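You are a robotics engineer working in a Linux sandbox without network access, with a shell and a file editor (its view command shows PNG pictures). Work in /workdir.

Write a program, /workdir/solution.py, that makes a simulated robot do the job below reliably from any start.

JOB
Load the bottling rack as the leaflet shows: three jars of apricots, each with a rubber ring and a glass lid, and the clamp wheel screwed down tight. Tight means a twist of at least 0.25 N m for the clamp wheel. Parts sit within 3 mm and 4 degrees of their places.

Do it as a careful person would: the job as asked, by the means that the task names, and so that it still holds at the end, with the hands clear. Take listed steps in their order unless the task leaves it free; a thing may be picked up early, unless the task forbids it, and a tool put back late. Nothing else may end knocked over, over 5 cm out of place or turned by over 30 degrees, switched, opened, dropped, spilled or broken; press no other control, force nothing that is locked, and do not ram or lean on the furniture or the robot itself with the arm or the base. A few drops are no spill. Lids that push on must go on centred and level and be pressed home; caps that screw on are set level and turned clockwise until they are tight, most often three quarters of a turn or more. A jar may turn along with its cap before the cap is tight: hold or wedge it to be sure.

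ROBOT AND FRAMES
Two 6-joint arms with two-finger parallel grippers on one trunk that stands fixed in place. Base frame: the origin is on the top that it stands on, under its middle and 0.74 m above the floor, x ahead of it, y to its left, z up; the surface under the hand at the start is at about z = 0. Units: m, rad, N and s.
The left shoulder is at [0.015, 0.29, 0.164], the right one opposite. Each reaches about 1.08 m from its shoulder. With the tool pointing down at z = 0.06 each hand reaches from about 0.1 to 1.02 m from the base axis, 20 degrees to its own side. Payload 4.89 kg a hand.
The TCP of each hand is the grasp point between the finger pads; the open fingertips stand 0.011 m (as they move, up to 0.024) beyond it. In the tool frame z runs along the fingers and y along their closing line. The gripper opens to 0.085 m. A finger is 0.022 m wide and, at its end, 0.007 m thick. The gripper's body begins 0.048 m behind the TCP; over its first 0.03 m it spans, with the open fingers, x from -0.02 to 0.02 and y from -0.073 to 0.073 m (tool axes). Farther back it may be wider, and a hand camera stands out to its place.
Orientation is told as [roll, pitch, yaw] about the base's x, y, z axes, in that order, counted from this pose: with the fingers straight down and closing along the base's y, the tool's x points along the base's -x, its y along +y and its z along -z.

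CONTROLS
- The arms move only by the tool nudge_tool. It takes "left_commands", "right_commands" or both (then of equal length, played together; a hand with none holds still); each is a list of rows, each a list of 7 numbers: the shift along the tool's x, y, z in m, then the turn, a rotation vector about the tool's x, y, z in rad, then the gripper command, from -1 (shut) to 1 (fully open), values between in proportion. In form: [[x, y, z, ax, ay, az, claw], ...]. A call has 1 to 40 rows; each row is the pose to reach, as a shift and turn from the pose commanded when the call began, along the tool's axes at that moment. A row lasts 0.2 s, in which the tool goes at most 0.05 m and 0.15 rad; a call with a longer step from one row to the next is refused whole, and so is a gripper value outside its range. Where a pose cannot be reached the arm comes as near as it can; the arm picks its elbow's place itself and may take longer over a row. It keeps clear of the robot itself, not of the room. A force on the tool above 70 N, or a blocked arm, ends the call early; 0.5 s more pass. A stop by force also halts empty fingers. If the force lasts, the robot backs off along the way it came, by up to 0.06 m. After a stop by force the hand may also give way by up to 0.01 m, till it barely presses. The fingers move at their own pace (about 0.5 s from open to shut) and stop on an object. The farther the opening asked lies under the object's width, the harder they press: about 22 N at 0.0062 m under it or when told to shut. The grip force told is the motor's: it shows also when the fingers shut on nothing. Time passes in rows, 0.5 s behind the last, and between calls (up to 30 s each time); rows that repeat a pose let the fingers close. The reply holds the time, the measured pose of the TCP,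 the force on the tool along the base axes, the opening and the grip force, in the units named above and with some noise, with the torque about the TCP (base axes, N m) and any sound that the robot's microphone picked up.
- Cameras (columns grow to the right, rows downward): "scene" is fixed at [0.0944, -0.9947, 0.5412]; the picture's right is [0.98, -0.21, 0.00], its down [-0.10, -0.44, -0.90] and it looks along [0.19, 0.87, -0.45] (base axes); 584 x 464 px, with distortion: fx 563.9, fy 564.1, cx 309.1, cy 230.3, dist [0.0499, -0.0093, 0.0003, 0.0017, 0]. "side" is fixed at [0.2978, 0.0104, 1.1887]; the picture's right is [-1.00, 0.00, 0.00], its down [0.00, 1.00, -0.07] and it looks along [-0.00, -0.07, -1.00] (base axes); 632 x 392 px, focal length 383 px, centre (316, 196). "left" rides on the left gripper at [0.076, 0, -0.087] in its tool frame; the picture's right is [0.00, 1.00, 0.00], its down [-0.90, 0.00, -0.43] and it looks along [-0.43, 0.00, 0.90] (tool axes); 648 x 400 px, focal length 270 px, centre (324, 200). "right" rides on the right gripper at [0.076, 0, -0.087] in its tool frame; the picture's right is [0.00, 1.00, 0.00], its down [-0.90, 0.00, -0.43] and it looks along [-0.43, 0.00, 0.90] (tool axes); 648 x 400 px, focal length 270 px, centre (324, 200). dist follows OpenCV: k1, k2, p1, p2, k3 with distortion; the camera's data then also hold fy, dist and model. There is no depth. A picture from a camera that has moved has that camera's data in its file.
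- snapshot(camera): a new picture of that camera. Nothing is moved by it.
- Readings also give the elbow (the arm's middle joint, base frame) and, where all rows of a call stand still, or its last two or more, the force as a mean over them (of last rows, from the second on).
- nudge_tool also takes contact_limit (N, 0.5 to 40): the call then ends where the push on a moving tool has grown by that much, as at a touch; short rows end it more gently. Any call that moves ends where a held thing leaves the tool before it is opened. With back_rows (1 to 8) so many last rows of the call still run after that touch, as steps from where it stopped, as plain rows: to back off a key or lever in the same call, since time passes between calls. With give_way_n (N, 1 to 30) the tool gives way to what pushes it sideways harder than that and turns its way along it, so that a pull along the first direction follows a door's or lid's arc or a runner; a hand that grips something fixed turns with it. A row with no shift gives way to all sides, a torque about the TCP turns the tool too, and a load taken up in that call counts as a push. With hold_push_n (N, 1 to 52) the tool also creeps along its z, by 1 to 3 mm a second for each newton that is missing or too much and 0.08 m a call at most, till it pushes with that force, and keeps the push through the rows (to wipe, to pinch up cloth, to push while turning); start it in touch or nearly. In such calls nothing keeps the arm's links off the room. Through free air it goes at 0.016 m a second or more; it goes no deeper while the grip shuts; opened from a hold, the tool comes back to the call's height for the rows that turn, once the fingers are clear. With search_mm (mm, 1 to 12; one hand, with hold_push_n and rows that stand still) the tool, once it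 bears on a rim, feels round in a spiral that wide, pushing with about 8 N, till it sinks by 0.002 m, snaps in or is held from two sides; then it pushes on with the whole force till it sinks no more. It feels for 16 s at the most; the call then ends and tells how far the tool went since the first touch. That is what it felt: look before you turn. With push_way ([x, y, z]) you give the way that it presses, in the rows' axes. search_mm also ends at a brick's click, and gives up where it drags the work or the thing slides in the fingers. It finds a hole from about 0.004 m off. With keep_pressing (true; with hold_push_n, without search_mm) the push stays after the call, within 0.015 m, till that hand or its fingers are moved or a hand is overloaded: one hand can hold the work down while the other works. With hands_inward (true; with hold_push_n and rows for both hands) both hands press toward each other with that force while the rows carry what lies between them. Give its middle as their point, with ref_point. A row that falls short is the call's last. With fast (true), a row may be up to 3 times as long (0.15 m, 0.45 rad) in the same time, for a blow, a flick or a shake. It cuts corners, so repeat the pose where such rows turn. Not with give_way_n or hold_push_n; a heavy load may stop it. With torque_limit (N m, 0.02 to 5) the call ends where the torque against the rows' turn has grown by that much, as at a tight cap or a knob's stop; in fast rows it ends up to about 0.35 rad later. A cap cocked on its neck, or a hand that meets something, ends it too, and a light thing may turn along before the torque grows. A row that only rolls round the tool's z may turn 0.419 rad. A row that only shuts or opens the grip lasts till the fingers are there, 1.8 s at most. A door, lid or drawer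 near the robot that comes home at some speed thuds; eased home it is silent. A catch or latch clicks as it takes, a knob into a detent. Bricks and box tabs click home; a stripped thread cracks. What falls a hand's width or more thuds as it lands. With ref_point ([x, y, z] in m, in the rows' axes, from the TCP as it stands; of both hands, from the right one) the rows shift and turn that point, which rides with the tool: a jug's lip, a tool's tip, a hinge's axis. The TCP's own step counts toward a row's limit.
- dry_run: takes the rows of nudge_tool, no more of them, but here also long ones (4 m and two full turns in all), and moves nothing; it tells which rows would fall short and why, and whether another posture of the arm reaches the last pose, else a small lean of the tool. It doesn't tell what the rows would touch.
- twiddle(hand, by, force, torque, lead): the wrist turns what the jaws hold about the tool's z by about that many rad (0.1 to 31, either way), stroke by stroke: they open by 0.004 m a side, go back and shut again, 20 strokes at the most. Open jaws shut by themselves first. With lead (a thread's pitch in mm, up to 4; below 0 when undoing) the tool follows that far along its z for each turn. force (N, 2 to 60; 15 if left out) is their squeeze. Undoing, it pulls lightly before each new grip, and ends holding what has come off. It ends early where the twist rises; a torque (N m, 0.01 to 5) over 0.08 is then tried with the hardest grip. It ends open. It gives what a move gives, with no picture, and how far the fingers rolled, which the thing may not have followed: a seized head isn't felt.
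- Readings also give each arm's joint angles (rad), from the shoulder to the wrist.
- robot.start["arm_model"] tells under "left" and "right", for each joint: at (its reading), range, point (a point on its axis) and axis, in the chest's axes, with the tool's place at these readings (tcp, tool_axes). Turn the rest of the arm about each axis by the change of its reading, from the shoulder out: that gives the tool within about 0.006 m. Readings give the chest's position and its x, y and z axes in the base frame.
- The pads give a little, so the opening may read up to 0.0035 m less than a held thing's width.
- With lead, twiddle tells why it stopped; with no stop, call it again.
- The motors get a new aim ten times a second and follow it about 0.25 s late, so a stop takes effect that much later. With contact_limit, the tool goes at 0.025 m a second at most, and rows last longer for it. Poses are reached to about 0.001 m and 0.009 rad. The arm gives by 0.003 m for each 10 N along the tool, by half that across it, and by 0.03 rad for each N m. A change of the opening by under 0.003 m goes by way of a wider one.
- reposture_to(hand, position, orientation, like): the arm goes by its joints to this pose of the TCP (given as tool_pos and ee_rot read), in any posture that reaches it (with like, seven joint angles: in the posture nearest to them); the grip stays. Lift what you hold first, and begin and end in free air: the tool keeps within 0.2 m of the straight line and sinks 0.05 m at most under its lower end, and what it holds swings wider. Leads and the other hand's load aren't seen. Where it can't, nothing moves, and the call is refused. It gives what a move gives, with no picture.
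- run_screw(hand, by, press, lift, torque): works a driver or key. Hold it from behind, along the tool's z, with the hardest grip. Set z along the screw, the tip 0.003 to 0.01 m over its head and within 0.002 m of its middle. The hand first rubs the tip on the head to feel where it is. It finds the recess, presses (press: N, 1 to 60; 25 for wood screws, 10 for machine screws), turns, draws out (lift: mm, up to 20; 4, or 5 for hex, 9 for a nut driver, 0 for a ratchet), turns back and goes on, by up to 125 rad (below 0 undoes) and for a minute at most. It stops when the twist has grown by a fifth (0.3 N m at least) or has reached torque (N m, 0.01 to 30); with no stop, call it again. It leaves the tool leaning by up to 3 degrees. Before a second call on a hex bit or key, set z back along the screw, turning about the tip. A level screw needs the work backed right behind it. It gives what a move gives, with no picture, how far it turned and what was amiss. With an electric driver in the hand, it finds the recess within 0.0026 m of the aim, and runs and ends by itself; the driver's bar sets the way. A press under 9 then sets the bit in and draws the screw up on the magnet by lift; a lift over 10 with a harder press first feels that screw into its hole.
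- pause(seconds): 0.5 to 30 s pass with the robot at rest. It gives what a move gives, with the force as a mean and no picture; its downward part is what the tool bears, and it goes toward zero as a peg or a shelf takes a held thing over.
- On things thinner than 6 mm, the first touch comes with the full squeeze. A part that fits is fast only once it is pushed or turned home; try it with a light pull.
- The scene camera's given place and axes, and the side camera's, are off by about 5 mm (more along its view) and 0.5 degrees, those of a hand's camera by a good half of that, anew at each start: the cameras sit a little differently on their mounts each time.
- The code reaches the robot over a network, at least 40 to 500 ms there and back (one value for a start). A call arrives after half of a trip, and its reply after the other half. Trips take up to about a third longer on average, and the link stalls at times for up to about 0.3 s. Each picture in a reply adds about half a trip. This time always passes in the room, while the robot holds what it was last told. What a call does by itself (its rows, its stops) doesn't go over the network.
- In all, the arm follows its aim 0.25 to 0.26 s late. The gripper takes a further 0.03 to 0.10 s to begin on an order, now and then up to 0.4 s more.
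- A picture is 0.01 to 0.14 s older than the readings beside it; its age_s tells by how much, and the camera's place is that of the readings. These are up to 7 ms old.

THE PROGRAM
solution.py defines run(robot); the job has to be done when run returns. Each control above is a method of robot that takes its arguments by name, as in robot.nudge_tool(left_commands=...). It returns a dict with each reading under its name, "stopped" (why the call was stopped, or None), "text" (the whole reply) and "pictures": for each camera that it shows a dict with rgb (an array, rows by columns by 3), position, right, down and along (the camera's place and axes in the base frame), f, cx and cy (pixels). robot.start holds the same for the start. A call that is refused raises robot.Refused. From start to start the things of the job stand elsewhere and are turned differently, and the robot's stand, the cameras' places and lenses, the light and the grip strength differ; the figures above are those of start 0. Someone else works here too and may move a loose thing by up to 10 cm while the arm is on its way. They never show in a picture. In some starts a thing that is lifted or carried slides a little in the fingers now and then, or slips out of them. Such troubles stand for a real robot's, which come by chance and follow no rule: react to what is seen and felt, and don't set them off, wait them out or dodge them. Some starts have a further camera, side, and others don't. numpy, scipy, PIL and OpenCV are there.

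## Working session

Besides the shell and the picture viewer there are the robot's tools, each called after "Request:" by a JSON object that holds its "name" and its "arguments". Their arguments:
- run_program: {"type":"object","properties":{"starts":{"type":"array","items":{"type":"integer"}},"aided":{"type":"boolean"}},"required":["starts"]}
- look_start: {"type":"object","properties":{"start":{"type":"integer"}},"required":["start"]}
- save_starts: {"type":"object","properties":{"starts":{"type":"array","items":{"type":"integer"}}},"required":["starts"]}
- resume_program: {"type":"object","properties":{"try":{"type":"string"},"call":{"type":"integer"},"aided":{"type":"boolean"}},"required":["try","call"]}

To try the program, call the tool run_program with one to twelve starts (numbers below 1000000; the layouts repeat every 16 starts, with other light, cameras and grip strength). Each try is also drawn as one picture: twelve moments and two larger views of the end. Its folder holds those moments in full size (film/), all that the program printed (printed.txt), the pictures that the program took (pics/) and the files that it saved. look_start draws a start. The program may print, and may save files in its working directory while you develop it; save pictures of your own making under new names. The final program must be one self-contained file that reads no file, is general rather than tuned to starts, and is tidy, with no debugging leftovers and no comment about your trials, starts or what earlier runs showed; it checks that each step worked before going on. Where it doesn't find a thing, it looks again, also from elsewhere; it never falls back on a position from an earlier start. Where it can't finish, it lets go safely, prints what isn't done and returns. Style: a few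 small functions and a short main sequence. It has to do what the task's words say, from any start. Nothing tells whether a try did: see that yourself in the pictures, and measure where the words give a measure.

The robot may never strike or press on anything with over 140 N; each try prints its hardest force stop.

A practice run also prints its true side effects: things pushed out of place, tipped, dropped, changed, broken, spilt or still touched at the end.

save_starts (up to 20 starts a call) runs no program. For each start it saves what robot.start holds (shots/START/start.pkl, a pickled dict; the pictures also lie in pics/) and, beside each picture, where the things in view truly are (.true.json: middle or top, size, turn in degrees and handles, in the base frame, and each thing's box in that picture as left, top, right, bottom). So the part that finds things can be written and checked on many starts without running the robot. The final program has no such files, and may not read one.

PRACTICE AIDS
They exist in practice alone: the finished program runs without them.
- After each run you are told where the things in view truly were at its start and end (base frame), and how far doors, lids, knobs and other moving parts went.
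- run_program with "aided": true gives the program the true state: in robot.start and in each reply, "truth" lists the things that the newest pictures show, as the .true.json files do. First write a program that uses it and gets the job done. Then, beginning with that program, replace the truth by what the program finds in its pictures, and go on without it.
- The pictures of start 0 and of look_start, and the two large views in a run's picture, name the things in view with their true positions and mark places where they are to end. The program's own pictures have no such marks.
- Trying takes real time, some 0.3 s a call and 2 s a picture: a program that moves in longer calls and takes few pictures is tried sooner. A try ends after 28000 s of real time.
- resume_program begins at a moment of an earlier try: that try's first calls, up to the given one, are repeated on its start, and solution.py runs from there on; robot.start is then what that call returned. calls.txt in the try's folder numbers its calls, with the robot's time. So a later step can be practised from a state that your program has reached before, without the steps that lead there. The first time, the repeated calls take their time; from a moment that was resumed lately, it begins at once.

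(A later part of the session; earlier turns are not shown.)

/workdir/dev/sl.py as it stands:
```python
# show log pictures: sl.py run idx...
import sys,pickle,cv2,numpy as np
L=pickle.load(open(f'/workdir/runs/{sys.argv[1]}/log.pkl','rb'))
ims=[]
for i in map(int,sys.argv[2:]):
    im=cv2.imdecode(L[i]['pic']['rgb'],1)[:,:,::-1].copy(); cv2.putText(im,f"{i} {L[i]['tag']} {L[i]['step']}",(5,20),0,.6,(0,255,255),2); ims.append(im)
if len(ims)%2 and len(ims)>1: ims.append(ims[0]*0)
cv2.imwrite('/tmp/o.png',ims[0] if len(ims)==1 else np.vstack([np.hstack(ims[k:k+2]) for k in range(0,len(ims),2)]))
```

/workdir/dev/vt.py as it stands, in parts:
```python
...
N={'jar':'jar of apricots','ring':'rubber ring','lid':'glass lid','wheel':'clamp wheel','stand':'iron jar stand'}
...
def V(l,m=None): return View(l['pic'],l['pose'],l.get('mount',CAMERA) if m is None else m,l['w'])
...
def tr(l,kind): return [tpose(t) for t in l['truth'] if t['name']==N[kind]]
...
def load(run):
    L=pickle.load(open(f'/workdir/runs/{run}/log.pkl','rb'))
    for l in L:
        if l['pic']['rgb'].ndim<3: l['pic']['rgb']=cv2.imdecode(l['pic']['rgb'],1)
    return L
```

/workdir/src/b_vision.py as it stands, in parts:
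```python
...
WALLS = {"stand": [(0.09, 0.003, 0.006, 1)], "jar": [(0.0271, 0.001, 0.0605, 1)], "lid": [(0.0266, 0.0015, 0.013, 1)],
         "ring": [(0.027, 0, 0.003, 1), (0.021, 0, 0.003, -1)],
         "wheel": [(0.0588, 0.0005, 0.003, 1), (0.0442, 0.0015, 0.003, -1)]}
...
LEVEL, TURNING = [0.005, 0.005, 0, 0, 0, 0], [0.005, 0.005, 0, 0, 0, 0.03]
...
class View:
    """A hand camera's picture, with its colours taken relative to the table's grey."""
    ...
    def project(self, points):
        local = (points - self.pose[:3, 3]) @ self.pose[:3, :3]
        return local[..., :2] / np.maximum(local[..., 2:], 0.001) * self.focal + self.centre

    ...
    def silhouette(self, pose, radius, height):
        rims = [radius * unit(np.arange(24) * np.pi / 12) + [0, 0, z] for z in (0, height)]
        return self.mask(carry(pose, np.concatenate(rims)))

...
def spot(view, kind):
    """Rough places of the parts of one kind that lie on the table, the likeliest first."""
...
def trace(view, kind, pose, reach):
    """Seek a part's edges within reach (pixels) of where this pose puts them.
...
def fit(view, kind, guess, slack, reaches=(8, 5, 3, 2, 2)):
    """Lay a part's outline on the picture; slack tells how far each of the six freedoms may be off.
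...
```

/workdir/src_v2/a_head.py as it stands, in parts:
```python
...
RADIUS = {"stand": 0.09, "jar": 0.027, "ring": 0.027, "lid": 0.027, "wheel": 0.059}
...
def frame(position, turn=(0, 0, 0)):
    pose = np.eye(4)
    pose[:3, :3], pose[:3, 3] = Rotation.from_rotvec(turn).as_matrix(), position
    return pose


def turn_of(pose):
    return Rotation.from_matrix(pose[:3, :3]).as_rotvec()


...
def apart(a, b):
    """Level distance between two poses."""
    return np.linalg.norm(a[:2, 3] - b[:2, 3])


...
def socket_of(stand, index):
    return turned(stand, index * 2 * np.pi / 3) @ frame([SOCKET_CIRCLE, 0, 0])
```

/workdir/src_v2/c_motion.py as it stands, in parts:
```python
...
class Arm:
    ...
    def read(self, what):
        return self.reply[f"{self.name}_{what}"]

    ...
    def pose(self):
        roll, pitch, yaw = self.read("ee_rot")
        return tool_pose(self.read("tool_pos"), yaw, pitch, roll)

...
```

View /tmp/o1.png

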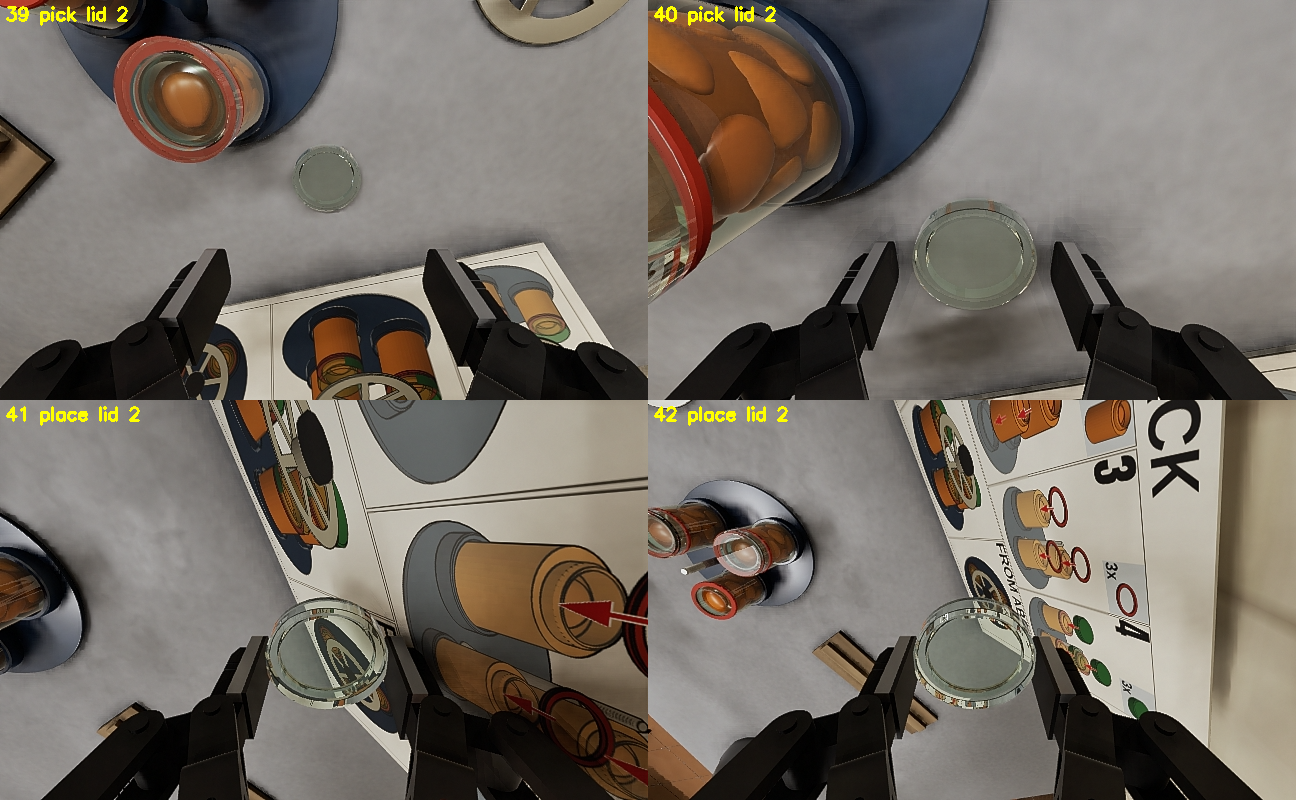

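View /tmp/o2.png

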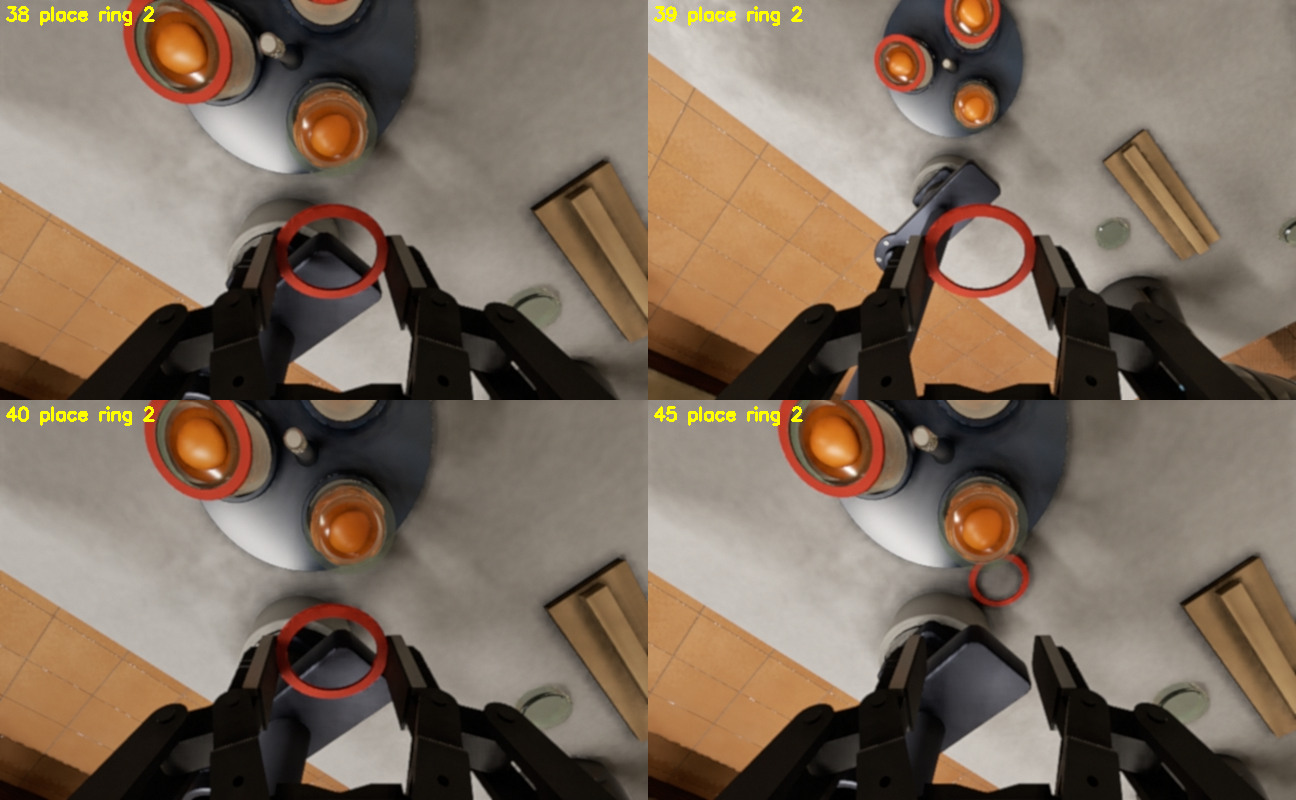

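View /tmp/o3.png

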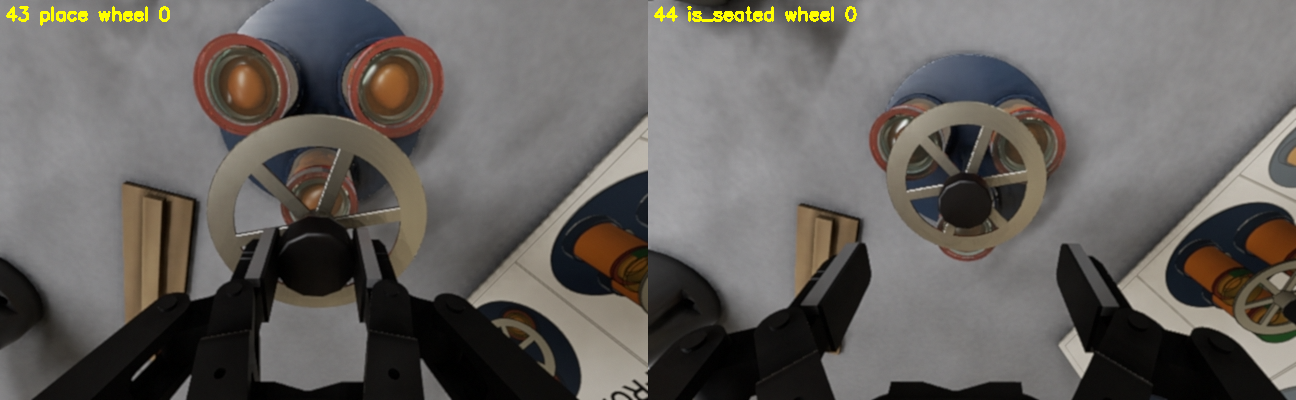

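```bash
cd /workdir; for d in runs/017_*; do echo "$(basename $d) sq $(grep -c '^ *[0-9]* squeeze' $d/trace.txt) pickfail $(grep -c 'pick FAILED' $d/trace.txt) placefail $(grep -c 'place FAILED' $d/trace.txt) lowerF $(grep -c 'lower False' $d/trace.txt) left $(grep -c 'held thing left' $d/trace.txt) search: $(awk '/==/{s=$3 $4} /went since/{printf s" "}' $d/trace.txt) | feel: $(grep feel_top $d/trace.txt | grep -v move | awk '{printf $3" "}')"; done; echo; grep -h fit_mount runs/017_start{4,15}/trace.txt; echo; grep -h "find_seat stand" runs/017_*/trace.txt | awk '{print $6}' | sort -n | awk '{a[NR]=$1} END{for(i=1;i<=NR;i+=8) printf a[i]" "}'; echo; for k in jar ring; do grep -h "find_seat $k" runs/017_*/trace.txt | awk '{print $6}' | sort -n | tr '\n' ' '; echo; done; grep -h "is_seated jar" runs/017_*/trace.txt | awk '{print $6}' | sort -n | tr '\n' ' '; ls runs/017_start4 runs/017_start4/film
```

```text
017_start0 sq 0 pickfail 1 placefail 0 lowerF 0 left 0 search:  | feel: -0.1 -0.1 -0.3 -0.4 -0.4 -0.4 
017_start1 sq 0 pickfail 2 placefail 0 lowerF 0 left 0 search: jar2 lid0 lid2 wheel0  | feel: -0.4 -0.1 -0.2 -0.4 -0.4 -0.2 
017_start12 sq 0 pickfail 0 placefail 0 lowerF 0 left 0 search:  | feel: -0.1 -0.2 0.0 -0.4 -0.3 -0.4 
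017_start13 sq 0 pickfail 0 placefail 0 lowerF 0 left 0 search: wheel0  | feel: -0.1 0.1 -0.2 -0.3 -0.5 -0.7 
017_start15 sq 0 pickfail 1 placefail 0 lowerF 0 left 0 search: lid2 wheel0  | feel: -0.3 -0.1 0.0 -0.4 -0.3 -0.5 
017_start2 sq 0 pickfail 1 placefail 0 lowerF 0 left 0 search: jar2 lid2  | feel: -0.2 -0.1 -0.2 -0.2 -0.5 -0.2 
017_start3 sq 0 pickfail 1 placefail 2 lowerF 0 left 1 search: jar1 jar2 lid0  | feel: -0.1 0.0 0.1 -0.2 -0.4 -0.5 
017_start4 sq 0 pickfail 6 placefail 3 lowerF 1 left 1 search: jar1 jar1 jar2  | feel: 0.0 -0.2 
017_start5 sq 0 pickfail 7 placefail 1 lowerF 0 left 0 search:  | feel: -0.1 -0.2 -0.1 -0.4 -0.3 
017_start6 sq 0 pickfail 0 placefail 0 lowerF 1 left 0 search: jar0 jar0 jar2 wheel0  | feel: -0.2 -0.1 -0.2 -0.4 -0.2 -0.4 
017_start8 sq 0 pickfail 2 placefail 1 lowerF 0 left 1 search:  | feel: -0.2 -0.1 -0.1 -0.4 -0.2 -0.5 
017_start9 sq 0 pickfail 1 placefail 0 lowerF 0 left 0 search: wheel0  | feel: -0.4 -0.2 0.0 -0.3 -0.4 -0.3 

   43 fit_mount 4 views q 0.08 stand 126.9 108.7 mount -4.0 -1.5 -3.8
   67 fit_mount 4 views q 0.68 stand 126.9 108.4 mount -4.3 -1.4 -3.9
  108 fit_mount 4 views q 0.70 stand 126.7 108.6 mount -0.5 1.0 0.6
   64 fit_mount 4 views q 0.03 stand 344.5 -78.8 mount 3.5 1.0 -3.3
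   87 fit_mount 4 views q 0.73 stand 344.7 -78.6 mount 4.0 1.3 -3.3
  129 fit_mount 4 views q 0.67 stand 344.8 -78.4 mount -0.5 -0.3 -3.4

0.12 0.25 0.37 0.40 0.42 0.44 0.46 0.48 0.49 0.51 0.54 0.57 0.65 0.73 0.89 0.96 
0.67 0.67 0.68 0.70 0.72 0.78 0.81 0.81 0.82 0.83 0.84 0.87 0.87 0.89 0.90 0.90 0.90 0.90 0.91 0.91 0.91 0.92 0.92 0.92 0.92 0.92 0.92 0.93 0.93 0.93 0.95 0.95 0.95 0.96 0.97 
0.56 0.60 0.67 0.67 0.67 0.67 0.67 0.69 0.71 0.71 0.72 0.72 0.72 0.72 0.72 0.72 0.72 0.73 0.73 0.73 0.73 0.73 0.73 0.74 0.74 0.74 0.74 0.74 0.74 0.74 0.75 0.80 
0.54 0.55 0.57 0.61 0.66 0.67 0.68 0.69 0.69 0.71 0.72 0.72 0.73 0.73 0.74 0.74 0.74 0.74 0.75 0.75 0.75 0.75 0.75 0.76 0.76 0.77 0.77 0.77 0.78 0.79 0.79 0.79 0.81 0.83 0.86 0.93 runs/017_start4:
calls.txt
film
film.png
log.pkl
pics
printed.txt
solution.py
trace.txt

runs/017_start4/film:
00_0s.png
01_43s.png
02_65s.png
03_104s.png
04_151s.png
05_229s.png
06_292s.png
07_406s.png
08_567s.png
09_744s.png
10_830s.png
11_958s.png
```

```bash
cd /workdir; python - <<'EOF'
import cv2,numpy as np
a=cv2.imread('start0/pics/000_scene.png'); cv2.imwrite('/tmp/o.png',cv2.resize(a,None,fx=1.6,fy=1.6))
EOF
```

```text
(no output)
```

View /tmp/o.png

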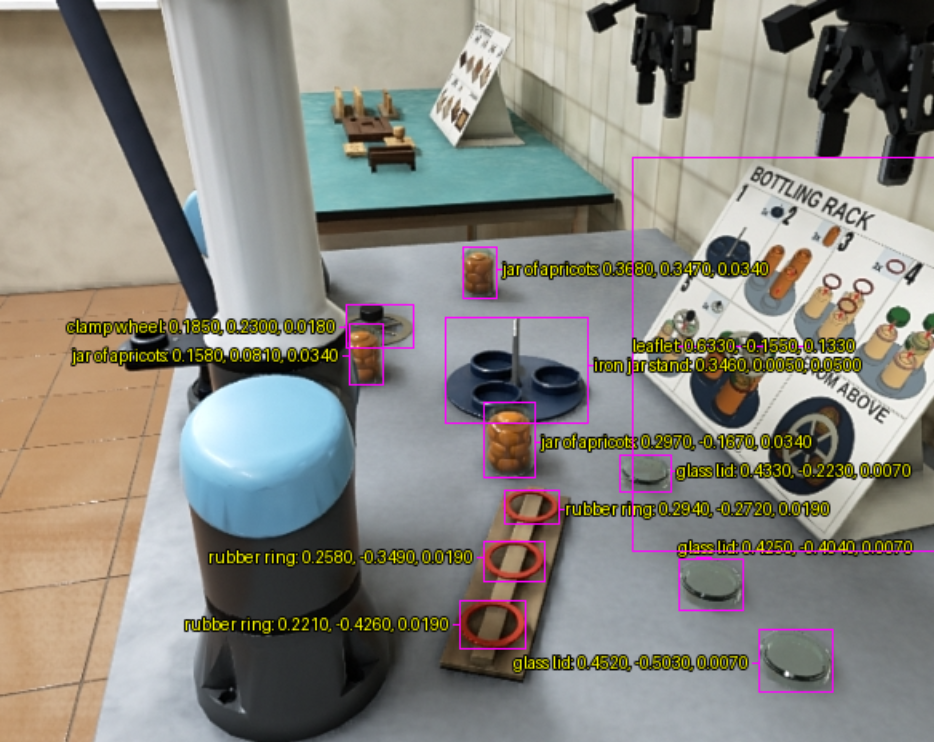

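```bash
cd /workdir; python - <<'EOF'
exec(open('/workdir/dev/vt.py').read())
L=load('017_start4')
def ray(i,px):
    v=V(L[i]); d=v.pose[:3,:3]@np.append((np.array(px)-v.centre)/v.focal,1); return v.pose[:3,3],d/np.linalg.norm(d)
def tri(*o):
    A=np.zeros((3,3));b=np.zeros(3)
    for i,px in o:
        p,d=ray(i,px); M=np.eye(3)-np.outer(d,d); A+=M;b+=M@p
    return np.linalg.solve(A,b).round(3)
print(tri((38,(325,233)),(39,(322,160)),(45,(326,226))),tri((38,(382,292)),(39,(353,190)),(45,(383,283))))
EOF
for s in 0 1 2 9 15; do echo "-- $s"; grep -B3 "pick FAILED" runs/017_start$s/trace.txt | grep -v "move\|^--" | cut -c1-130; done; echo "-- 6"; sed -n '/== jar 0/,/== jar 1/p' runs/017_start6/trace.txt | cut -c1-250|tail -12;  echo "-- 4"; sed -n '/== jar 1/,/== jar 2/p' runs/017_start4/trace.txt | cut -c1-250|tail -12
```

```text
[0.07  0.023 0.09 ] [ 0.072 -0.023  0.106]
-- 0
  315 plan_pick left [ 0.86 -1.38  0.03 -0.79  0.  ] at 222.0 -426.0 34.2
  326   [29] pick ring q 0.85 at 221.2 -425.9 17.5 d 0.2 -0.7 0.0 tilt 0.0 | err 0.2 0.1 0.0 ttilt 0
  339 pick FAILED
-- 1
  418 plan_pick left [ 0.68 -1.16  0.02 -0.08  0.  ] at 334.0 -208.0 23.2
  421   [34] pick lid q 0.72 at 333.0 -206.1 0.0 d -2.1 0.1 0.0 tilt 0.0 | err 0.0 -0.1 0.0 ttilt 0
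  433   [35] pick lid q 0.03 at 328.6 -201.5 0.0 d -6.3 -1.6 0.0 tilt 0.0 | err -22.4 91.5 0.0 ttilt 0
  438 pick FAILED
  438 plan_pick left [ 0.68 -1.16  0.02 -0.08  0.  ] at 334.0 -208.0 23.2
  440   [36] pick lid q 0.00 at 334.0 -208.0 0.0 d 0.0 0.0 0.0 tilt 0.0 | err -17.0 85.0 0.0 ttilt 0
  440 pick FAILED
-- 2
  319   [28] pick ring q 0.94 at 213.7 -376.7 17.5 d 0.5 -0.6 0.0 tilt 0.0 | err -0.3 0.3 0.0 ttilt 0
  332 pick FAILED
-- 9
  342 plan_pick left [ 0.78 -1.4   0.03 -0.51  0.  ] at 192.0 -344.0 34.2
  347   [29] pick ring q 0.87 at 191.6 -344.6 17.5 d 0.7 -0.3 0.0 tilt 0.0 | err 0.6 -0.6 0.0 ttilt 0
  361 pick FAILED
-- 15
  226 plan_pick right [0.73 1.44 0.05 0.31 0.  ] at 155.6 304.0 46.2
  241   [23] pick jar q 0.76 at 145.5 320.8 0.0 d -2.0 -0.7 0.0 tilt 0.0 | err -0.5 0.8 0.0 ttilt 0
  250 pick FAILED
-- 6
  104   [12] place jar q 0.68 at 345.4 -80.5 122.6 d 0.0 -0.0 2.9 tilt 0.1 | err 0.5 -0.5 2.6 ttilt 0
  104   [12] find_seat stand q 0.89 at 280.1 -9.5 0.0 d -0.2 0.8 0.0 tilt 0.0 | err 1.1 0.5 -0.0 ttilt 0
  111   move lower right at 309.5 -51.3 59.5 off -0.3 -0.1 17.6 F [0.1, -0.1, -1.6] Tz 0.0 w 0.053 the force on the tool changed by as much 
  117   move lower right at 309.9 -53.8 60.0 off 0.4 -2.5 0.5 F [0.8, -0.9, -2.1] Tz 0.02 w 0.053 it sank and bears again, or is held from ['the right tool went since the first touch: [0.0003, -0.0028, 0.0005]']
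  117 lower False 0.1 -2.6 10.1
  121   [13] place jar q 0.71 at 346.2 -80.5 113.4 d -0.0 0.0 -7.4 tilt 0.3 | err 0.2 -0.7 2.4 ttilt 0
  121   [13] find_seat stand q 0.90 at 280.4 -9.7 0.0 d 0.4 0.2 0.0 tilt 0.0 | err 0.4 0.3 -0.0 ttilt 0
  130   move lower right at 310.5 -50.7 70.4 off 0.4 0.7 21.1 F [0.1, 0.6, -1.6] Tz -0.03 w 0.053 the force on the tool changed by as much 
  133   move lower right at 309.1 -51.4 59.8 off -1.4 -0.7 -10.6 F [-1.2, -0.3, 1.9] Tz 0.03 w 0.053 it sank and bears again, or is held from ['the right tool went since the first touch: [-0.0011, -0.0003, -0.0108]']
  133 lower True -1.0 -0.0 2.5
  138   [14] is_seated jar q 0.73 at 310.1 -51.9 6.0 d -0.4 -0.6 0.0 tilt 0.0 | err 0.1 0.1 -0.0 ttilt 0
  138 == jar 1
-- 4
  175   move settle right at 90.1 146.6 74.3 off 0.4 1.2 3.8 F [2.3, -1.5, 32.6] Tz 0.03 w 0.053  
  178   move lower right at 88.7 145.3 66.1 off -1.0 -0.1 21.6 F [-0.3, -0.2, -1.5] Tz 0.0 w 0.053 the force on the tool changed by as much 
  195   move lower right at 88.1 146.0 65.0 off -0.6 0.7 -1.1 F [-8.6, -3.6, 7.0] Tz 0.06 w 0.053  ['the right tool went since the first touch: [-0.0005, 0.0009, 0.0006]']
  195 lower False -1.6 0.6 12.5
  197   move place right at 90.3 146.6 83.0 off 2.0 0.8 -2.4 F [-0.3, -0.3, -1.8] Tz -0.02 w 0.053  
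  199   [21] place jar q 0.77 at 68.8 185.3 109.2 d 0.0 0.0 -10.4 tilt 0.1 | err -0.2 0.3 1.2 ttilt 1
  199   [21] find_seat stand q 0.65 at 123.5 108.0 0.0 d -2.8 0.6 0.0 tilt 0.0 | err -0.5 0.0 -0.0 ttilt 0
  208   move lower right at 88.8 146.1 76.5 off -0.9 0.7 21.6 F [-0.1, -0.6, -1.4] Tz 0.03 w 0.053 the force on the tool changed by as much 
  212   move lower right at 87.6 145.6 64.5 off -1.2 -0.5 -12.0 F [-0.4, 0.2, -1.7] Tz 0.0 w 0.053 it sank and bears again, or is held from ['the right tool went since the first touch: [-0.0011, -0.0007, -0.0119]']
  212 lower True -2.1 0.2 1.6
  216   [22] is_seated jar q 0.72 at 87.7 145.3 6.0 d 1.6 1.3 0.0 tilt 0.0 | err -0.3 0.3 0.0 ttilt 0
  216 == jar 2
```

```bash
cd /workdir; for s in 3 8; do echo "-- $s"; grep -B5 -A9 "place FAILED" runs/017_start$s/trace.txt | cut -c1-165; done
```

```text
-- 3
  164 plan_pick left [0.28 0.95 0.05 0.12 0.  ] at 221.2 644.6 46.2
  171   [16] pick jar q 0.82 at 223.5 641.5 0.0 d -3.9 0.0 0.0 tilt 0.0 | err 0.5 0.5 0.0 ttilt 0
  182   [17] pick jar q 0.60 at 223.0 642.5 0.0 d 1.0 0.5 0.0 tilt 0.0 | err -0.0 1.5 0.0 ttilt 0
  186 pick held -0.1 -0.0 45.6 w 0.0536
  190   move travel left at 390.6 560.8 168.4 off 40.4 395.6 2.8 F [0.3, 0.5, -0.4] Tz 0.01 w 0.0 the held thing left the tool; the comman ['heard: thud']
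  190 place FAILED
  195 set_aside done
  195 plan_pick left [ 0.35  0.75  0.05 -0.09  0.  ] at 317.2 661.4 46.2
  199   [19] pick jar q 0.95 at 319.1 659.7 0.0 d -2.6 -0.1 0.0 tilt 0.0 | err 0.1 0.7 0.0 ttilt 0
  208   [20] pick jar q 0.60 at 319.0 660.7 0.0 d 0.8 0.5 0.0 tilt 0.0 | err 0.0 1.7 0.0 ttilt 0
  212 pick held -0.1 -0.0 46.2 w 0.0529
  219   [21] place jar q 0.78 at 350.6 163.2 124.0 d -0.0 0.0 2.9 tilt 0.2 | err 0.5 0.2 3.0 ttilt 0
  219   [21] find_seat stand q 0.89 at 259.3 196.5 0.0 d 0.5 0.0 0.0 tilt 0.0 | err 0.3 -0.5 -0.0 ttilt 0
  228   move lower left at 308.7 180.7 52.3 off 0.3 0.9 11.0 F [-0.3, -0.4, -1.1] Tz 0.0 w 0.0529 the force on the tool changed by as much 
  228 lower True 0.3 0.9 3.0
--
  722 pick held -0.7 0.0 41.2 w 0.0358
  726   [52] place wheel q 0.37 at 300.2 182.3 119.0 d 0.0 -0.0 -0.0 tilt 0.3 | err 0.1 0.2 -0.0 ttilt 0
  726   [52] find_seat stand q 0.19 at 258.7 195.1 0.0 d 1.4 -1.1 0.0 tilt 0.0 | err -0.3 -1.9 0.0 ttilt 0
  732   move travel left at 300.9 182.5 158.9 off 1.7 0.7 -2.3 F [-0.7, -0.3, -3.3] Tz -0.01 w 0.0358  
  732   [54] place wheel q 0.33 at 301.7 182.0 117.7 d 0.0 0.0 0.0 tilt 0.3 | err 0.7 0.1 -0.3 ttilt 0
  732 place FAILED
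  742   move set_aside left at 379.9 -250.8 41.0 off 0.3 -1.5 9.8 F [0.1, -0.2, -2.6] Tz 0.03 w 0.0354 the force on the tool changed by as much 
  748 set_aside done
  748 plan_pick left [ 0.75 -1.12  0.04 -0.1   0.  ] at 382.0 -252.0 41.0
  751   [56] pick wheel q 0.89 at 380.5 -252.1 0.0 d -0.6 -1.4 0.0 tilt 0.0 | err 0.5 -0.1 0.0 ttilt 0
  763   [57] pick wheel q 0.56 at 381.1 -252.2 0.0 d 0.3 0.5 0.0 tilt 0.0 | err 1.1 -0.2 0.0 ttilt 0
  767 pick held 0.0 -0.0 41.5 w 0.0354
  771   [58] place wheel q 0.47 at 299.5 182.5 121.6 d 0.0 0.0 0.8 tilt 0.2 | err 0.4 0.5 0.6 ttilt 0
  771   [58] find_seat stand q 0.26 at 258.1 196.5 0.0 d 0.4 0.0 0.0 tilt 0.0 | err -0.9 -0.5 0.0 ttilt 0
  778   move lower left at 258.8 197.1 129.3 off 1.2 0.4 8.9 F [1.5, -0.8, -2.6] Tz 0.02 w 0.0354 the force on the tool changed by as much 
-- 8
  506 plan_pick right [0.75 1.16 0.04 0.07 0.  ] at 362.0 268.0 41.0
  509   [43] pick wheel q 0.91 at 357.5 272.0 0.0 d -1.2 2.2 0.0 tilt 0.0 | err 0.5 0.0 0.0 ttilt 0
  517   [44] pick wheel q 0.75 at 357.8 272.3 0.0 d 0.4 -0.1 0.0 tilt 0.0 | err 0.8 0.3 0.0 ttilt 0
  521   move pick right at 357.4 271.8 70.8 off -0.1 -0.2 -0.2 F [0.1, 0.6, 0.1] Tz -0.02 w 0.0003 the held thing left the tool; the comman 
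  521 pick held -0.3 -0.0 41.0 w 0.0003
  521 place FAILED
  526 set_aside done
  526 plan_pick right [0.75 1.16 0.04 0.06 0.  ] at 360.0 272.0 41.0
  529   [46] pick wheel q 0.91 at 358.5 272.1 0.0 d -0.7 1.4 0.0 tilt 0.0 | err 0.5 0.1 0.0 ttilt 0
  538   [47] pick wheel q 0.73 at 358.8 272.2 0.0 d 0.2 -0.2 0.0 tilt 0.0 | err 0.8 0.2 0.0 ttilt 0
  542 pick held 0.4 -0.0 42.2 w 0.0354
  545   [48] place wheel q 0.46 at 332.3 72.7 120.4 d 0.0 0.0 0.1 tilt 0.1 | err 0.3 0.7 -0.6 ttilt 0
  545   [48] find_seat stand q 0.53 at 301.6 40.8 0.0 d 0.7 -0.6 0.0 tilt 0.0 | err -0.4 -0.2 -0.0 ttilt 0
  552   move lower right at 301.9 40.9 130.0 off 0.7 -0.6 8.2 F [1.8, -0.4, -2.7] Tz -0.02 w 0.0354 the force on the tool changed by as much 
  552 lower True 0.7 -0.6 0.2
```

```bash
cd /workdir; for s in 0 2 9 15 8 3; do echo "-- $s"; grep -B4 "pick FAILED" runs/017_start$s/trace.txt | grep -v "^--" | cut -c1-165; done; echo; grep -h "  dry" runs/017_*/trace.txt | cut -c1-140 | awk 'NR%4==0' | head -12; grep -c "  dry" runs/017_*/trace.txt | tr '\n' ' '
```

```text
-- 0
  315   dry left [ 0.86 -1.38  0.03 -0.52  0.  ] 16 row 16: the arm would meet the robot's body; short by 0.004 m and 0.0 rad; 
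  315 plan_pick left [ 0.86 -1.38  0.03 -0.79  0.  ] at 222.0 -426.0 34.2
  326   [29] pick ring q 0.85 at 221.2 -425.9 17.5 d 0.2 -0.7 0.0 tilt 0.0 | err 0.2 0.1 0.0 ttilt 0
  334   move pick left at 222.1 -426.1 44.1 off 0.9 -0.2 9.9 F [0.5, 0.1, -0.6] Tz 0.0 w 0.0703  
  339 pick FAILED
-- 2
  319   move travel left at 211.6 -376.3 155.1 off -0.4 -0.3 28.1 F [-0.2, -0.1, -0.1] Tz -0.03 w 0.085  
  319   [28] pick ring q 0.94 at 213.7 -376.7 17.5 d 0.5 -0.6 0.0 tilt 0.0 | err -0.3 0.3 0.0 ttilt 0
  321   move settle left at 211.8 -376.4 152.4 off -1.9 0.3 25.4 F [0.6, -0.4, 0.0] Tz 0.0 w 0.0702  
  327   move pick left at 213.9 -376.7 45.1 off 0.2 -0.0 10.9 F [1.0, -0.1, -0.2] Tz 0.02 w 0.0702  
  332 pick FAILED
-- 9
  342 == ring 2
  342 plan_pick left [ 0.78 -1.4   0.03 -0.51  0.  ] at 192.0 -344.0 34.2
  347   [29] pick ring q 0.87 at 191.6 -344.6 17.5 d 0.7 -0.3 0.0 tilt 0.0 | err 0.6 -0.6 0.0 ttilt 0
  356   move pick left at 190.9 -343.7 48.2 off -0.7 0.9 14.0 F [0.7, -0.6, -0.3] Tz 0.02 w 0.0703  
  361 pick FAILED
-- 15
  214 == jar 2
  226 plan_pick right [0.73 1.44 0.05 0.31 0.  ] at 155.6 304.0 46.2
  241   [23] pick jar q 0.76 at 145.5 320.8 0.0 d -2.0 -0.7 0.0 tilt 0.0 | err -0.5 0.8 0.0 ttilt 0
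  245   move pick right at 145.9 322.0 93.3 off 0.4 1.2 47.1 F [-0.1, -0.7, -0.2] Tz -0.01 w 0.0699  
  250 pick FAILED
-- 8
  414 == lid 2
  414 plan_pick left [ 0.88 -1.28  0.02  0.08  0.  ] at 310.0 -422.0 23.2
  423   [37] pick lid q 0.67 at 303.1 -426.0 0.0 d -2.2 0.2 0.0 tilt 0.0 | err 0.1 -0.0 0.0 ttilt 0
  433   [38] pick lid q 0.00 at 303.1 -426.0 0.0 d 0.0 0.0 0.0 tilt 0.0 | err -83.9 14.0 0.0 ttilt 0
  438 pick FAILED
  453 plan_pick right [ 0.29 -0.12  0.02  0.07  0.2 ] at 307.5 -430.0 22.8
  461   [39] pick lid q 0.00 at 304.0 -428.0 0.0 d -0.0 -0.0 -0.0 tilt 0.0 | err -83.0 12.0 0.0 ttilt 0
  461 pick FAILED
-- 3
  292 == jar 2
  307 plan_pick left [0.55 1.03 0.05 0.04 0.  ] at 343.0 887.3 46.2
  314   move travel left at 340.3 889.3 126.4 off -2.7 2.0 -0.6 F [-0.8, -1.0, -0.4] Tz 0.0 w 0.0852  
  314   [27] pick jar q 0.08 at 346.3 888.5 0.0 d 2.0 -2.8 0.0 tilt 0.0 | err 282.3 330.5 0.0 ttilt 0
  314 pick FAILED

  339   dry left [ 0.86 -1.38  0.03 -0.55  0.  ] 5 row 5: the arm would meet the other arm; short by 0.129 m and 0.0 rad; no c
  143   dry right [0.75 1.45 0.05 1.08 0.  ] 8 row 8: the arm would meet the other arm; short by 0.039 m and 0.0 rad; no c
  250   dry right [0.75 1.46 0.05 0.55 0.  ] 6 row 6: the arm would meet the other arm; short by 0.054 m and 0.0 rad; no c
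  250   dry right [0.75 1.46 0.05 1.6  0.  ] 10 row 10: the arm would meet the other arm; short by 0.037 m and 0.0 rad; ano
  250   dry right [ 0.77  1.29  0.04 -1.12  0.5 ] 10 row 10: the arm would meet the robot's body; short by 0.036 m and 0.0 rad; 
  590   dry left [ 0.73 -1.51  0.02 -1.03  0.  ] 20 row 20: the arm would meet the other arm; short by 0.095 m and 0.0 rad; no 
  124   dry right [0.86 1.21 0.24 0.   0.44] 19 row 17: joint 3 at its end (1 is at the shoulder); short by 0.012 m and 0.0
runs/017_start0/trace.txt:5 runs/017_start1/trace.txt:0 runs/017_start12/trace.txt:6 runs/017_start13/trace.txt:0 runs/017_start15/trace.txt:14 runs/017_start2/trace.txt:2 runs/017_start3/trace.txt:1 runs/017_start4/trace.txt:0 runs/017_start5/trace.txt:0 runs/017_start6/trace.txt:0 runs/017_start8/trace.txt:0 runs/017_start9/trace.txt:1 
```

```bash
cd /workdir; sed -n '/== jar 2/,/pick FAILED/p' runs/017_start3/trace.txt | cut -c1-150; python dev/sl.py 017_start3 18 19 27 52
```

```text
  292 == jar 2
  307 plan_pick left [0.55 1.03 0.05 0.04 0.  ] at 343.0 887.3 46.2
  314   move travel left at 340.3 889.3 126.4 off -2.7 2.0 -0.6 F [-0.8, -1.0, -0.4] Tz 0.0 w 0.0852  
  314   [27] pick jar q 0.08 at 346.3 888.5 0.0 d 2.0 -2.8 0.0 tilt 0.0 | err 282.3 330.5 0.0 ttilt 0
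  314 pick FAILED
```

View /tmp/o.png

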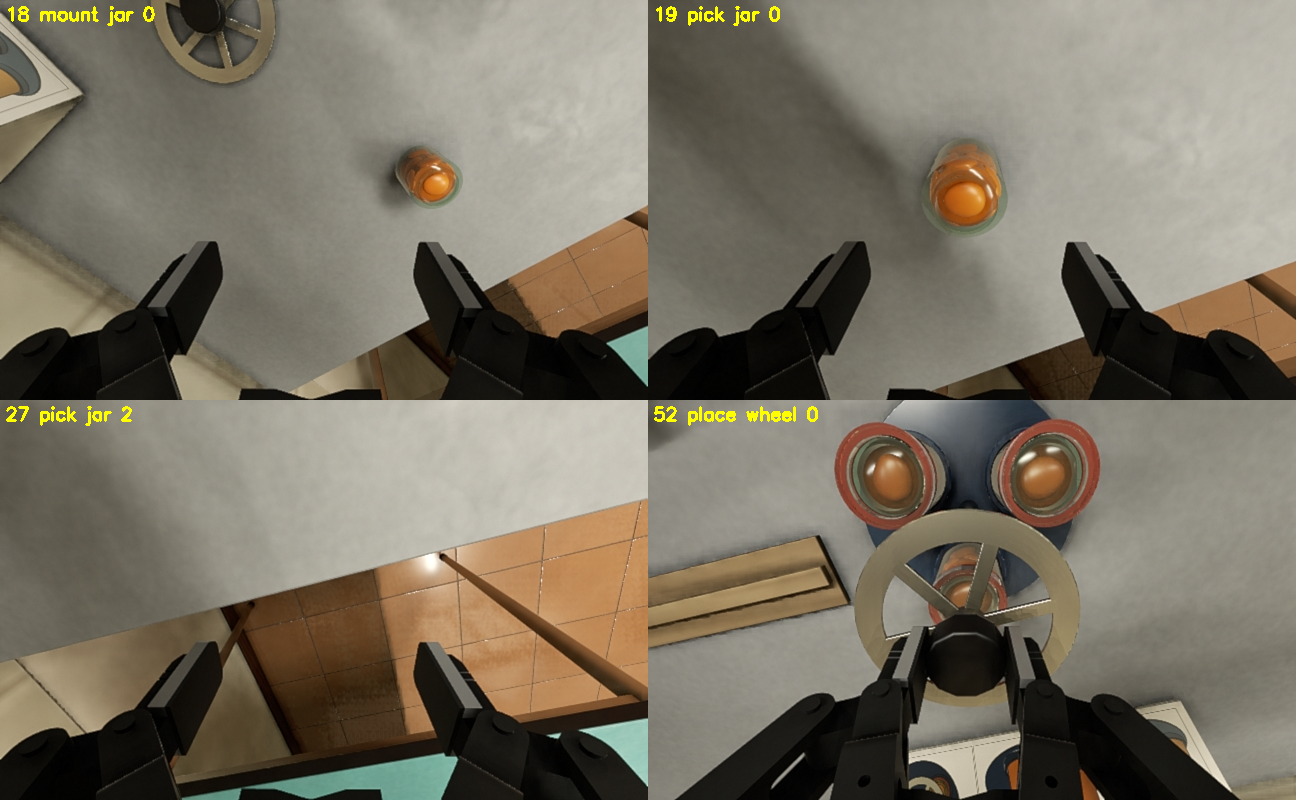

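```bash
cd /workdir; cat > dev/t11.py <<'EOF'
exec(open('/workdir/dev/vt.py').read())
import os
old=View.likeness
def new(self,kind):
    return np.maximum(old(self,kind),~self.ground) if kind=='stand' else old(self,kind)
res={}
for run in sorted(os.path.basename(d) for d in glob.glob('/workdir/runs/017_*')):
    L=load(run); out=[]
    for i,l in enumerate(L):
        st=tr(l,'stand')
        if l['tag']=='place' and 'wheel' in l['step'] and l['fits']:
            v=V(l); f=l['fits'][0]; v.clear&=~v.silhouette(f['pose'],.062,.003)
            for t in l['truth']:
                if t['name']==N['ring']:
                    g=frame([t['centre'][0]+.002,t['centre'][1]-.002,.066]); p,q=fit(v,'ring',g,LEVEL); out.append(f"q{q:.2f}({(p[0,3]-t['centre'][0])*1e3:.1f},{(p[1,3]-t['centre'][1])*1e3:.1f})")
        if l['pose'][2,3]>.2:
            v=V(l)
            for name,f in (('old',old),('new',new)):
                View.likeness=f; s=spot(v,'stand'); View.likeness=old
                c=v.project(st[0][:3,3]) if st else (-1,-1); vis=60<c[0]<590 and 40<c[1]<300
                k='false' if s and (not st or apart(s[0],st[0])>.015) else 'hit' if s else 'miss' if vis else 'none'
                key=(name,'loaded' if l['step'][:3] in('rin','lid','whe') else 'empty',k); res[key]=res.get(key,0)+1
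                if k in('false','miss'): print(run,i,name,k,s and s[0][:2,3].round(3))
    print(run,*out)
print(sorted(res.items()))
EOF
timeout 550 python dev/t11.py 2>&1 | cut -c1-400 | tail -60
```

```text
017_start2 1 new miss []
017_start2 q0.00(2.0,-2.0) q0.20(0.1,0.6) q0.28(-1.0,-1.9)
017_start3 0 new miss []
017_start3 1 new miss []
017_start3 53 old miss []
017_start3 53 new miss []
017_start3 q0.00(2.0,-2.0) q0.27(-0.7,-5.8) q0.28(-0.5,1.9) q0.00(2.0,-2.0) q0.24(-0.7,-6.0) q0.25(-0.5,1.7) q0.00(2.0,-2.0) q0.29(-0.9,-5.8) q0.30(-0.7,1.9)
017_start4 0 new false [0.24  0.094]
017_start4 39 new miss []
017_start4 41 new miss []
017_start4 50 old miss []
017_start4 55 old miss []
017_start4 55 new miss []
017_start4 60 old miss []
017_start4 60 new miss []
017_start4 65 old miss []
017_start4 65 new miss []
017_start4 70 old miss []
017_start4 70 new miss []
017_start4 75 old miss []
017_start4 75 new miss []
017_start4 80 old miss []
017_start4 80 new miss []
017_start4 85 old miss []
017_start4 85 new miss []
017_start4 90 old miss []
017_start4 90 new miss []
017_start4 95 old miss []
017_start4 95 new miss []
017_start4 100 old miss []
017_start4 100 new miss []
017_start4 105 old miss []
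017_start4 105 new miss []
017_start4
017_start5 0 new miss []
017_start5 1 new miss []
017_start5 2 new miss []
017_start5 3 new miss []
017_start5 42 old miss []
017_start5 42 new miss []
017_start5 44 old miss []
017_start5 44 new miss []
017_start5 46 old miss []
017_start5 46 new miss []
017_start5 48 old miss []
017_start5 48 new miss []
017_start5 50 old miss []
017_start5 50 new miss []
017_start5
017_start6 0 new miss []
017_start6 1 new miss []
017_start6 q0.00(2.0,-2.0) q0.31(0.0,0.6) q0.17(-1.6,0.5)
017_start8 1 new miss []
017_start8 2 new miss []
017_start8 q0.00(2.0,-2.0) q0.59(-1.3,5.2) q0.33(-0.4,1.1)
017_start9 0 new miss []
017_start9 1 new miss []
017_start9 2 new miss []
017_start9 q0.00(2.0,-2.0) q0.38(-1.6,1.0) q0.34(2.0,-0.4)
[(('new', 'empty', 'false'), 1), (('new', 'empty', 'hit'), 34), (('new', 'empty', 'miss'), 22), (('new', 'empty', 'none'), 5), (('new', 'loaded', 'hit'), 7), (('new', 'loaded', 'miss'), 19), (('new', 'loaded', 'none'), 42), (('old', 'empty', 'hit'), 58), (('old', 'empty', 'none'), 4), (('old', 'loaded', 'hit'), 8), (('old', 'loaded', 'miss'), 18), (('old', 'loaded', 'none'), 42)]
```

```bash
cd /workdir; cat > dev/t12.py <<'EOF'
exec(open('/workdir/dev/vt.py').read())
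import os,collections
R=collections.defaultdict(list)
for run in sorted(os.path.basename(d) for d in glob.glob('/workdir/runs/017_*')):
    L=load(run)
    for i,l in enumerate(L):
        F=[f for f in l['fits'] if f['kind']=='stand']
        if l['tag']!='place' or not F or not tr(l,'stand'): continue
        st=tr(l,'stand')[0]; kind,idx=l['step'].split(); idx=int(idx)
        if apart(st,F[0]['guess'])>.01: continue
        v=V(l); f=l['fits'][0]; v.clear&=~v.silhouette(f['pose'],RADIUS[kind]+.003,WALLS[kind][0][2])
        tops={'jar':[.074*(k<idx) for k in range(3)],'ring':[.074]*3,'lid':[.083 if k<idx else .074 for k in range(3)],'wheel':[.083]*3}[kind]
        g=F[0]['guess']
        for k,t in enumerate(tops):
            if t: v.clear&=~v.silhouette(socket_of(g,k),.032,t)
        p,q=fit(v,'stand',g,F[0]['slack'])
        da=lambda p:abs((np.degrees(turn_of(np.linalg.inv(st)@p)[2])+30)%60-30)
        R[kind+(str(idx) if kind=='jar' else '')].append((F[0]['q'],apart(F[0]['pose'],st)*1e3,q,apart(p,st)*1e3,trace(v,'stand',p,2)[3],apart(g,st)*1e3))
for k,a in R.items():
    a=np.array(a); print(k,len(a),'old q',np.percentile(a[:,0],[0,20,50]).round(2),'err',np.percentile(a[:,1],[50,90,100]).round(1),'| new q',np.percentile(a[:,2],[0,20,50]).round(2),'err',np.percentile(a[:,3],[50,90,100]).round(1),'n',np.percentile(a[:,4],[0,50]),'| guess err',np.percentile(a[:,5],[50,90,100]).round(1))
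EOF
timeout 550 python dev/t12.py 2>&1 | cut -c1-300 | tail -20
```

```text
jar0 13 old q [0.81 0.89 0.9 ] err [0.5 1.  1.2] | new q [0.81 0.89 0.9 ] err [0.5 1.  1.2] n [217. 248.] | guess err [0.4 0.7 0.7]
jar1 13 old q [0.61 0.65 0.71] err [0.6 1.3 1.4] | new q [0.73 0.8  0.86] err [0.6 1.3 1.4] n [166. 175.] | guess err [0.5 1.  2.4]
jar2 12 old q [0.44 0.49 0.62] err [1.  1.7 1.9] | new q [0.69 0.75 0.85] err [0.8 1.5 3.9] n [ 82. 147.] | guess err [0.9 1.4 2.4]
ring 37 old q [0.23 0.4  0.47] err [0.6 1.2 2.8] | new q [0.31 0.72 0.9 ] err [0.6 1.5 8.2] n [46. 48.] | guess err [0.9 2.  2.4]
lid 32 old q [0.27 0.4  0.45] err [0.7 1.5 1.6] | new q [0.46 0.76 0.89] err [0.8 1.5 2.6] n [47. 49.] | guess err [0.9 1.4 2. ]
wheel 11 old q [0.19 0.26 0.35] err [0.6 1.9 2. ] | new q [0.1  0.12 0.5 ] err [0.6 2.1 4. ] n [ 5. 33.] | guess err [1.  1.4 2. ]
```

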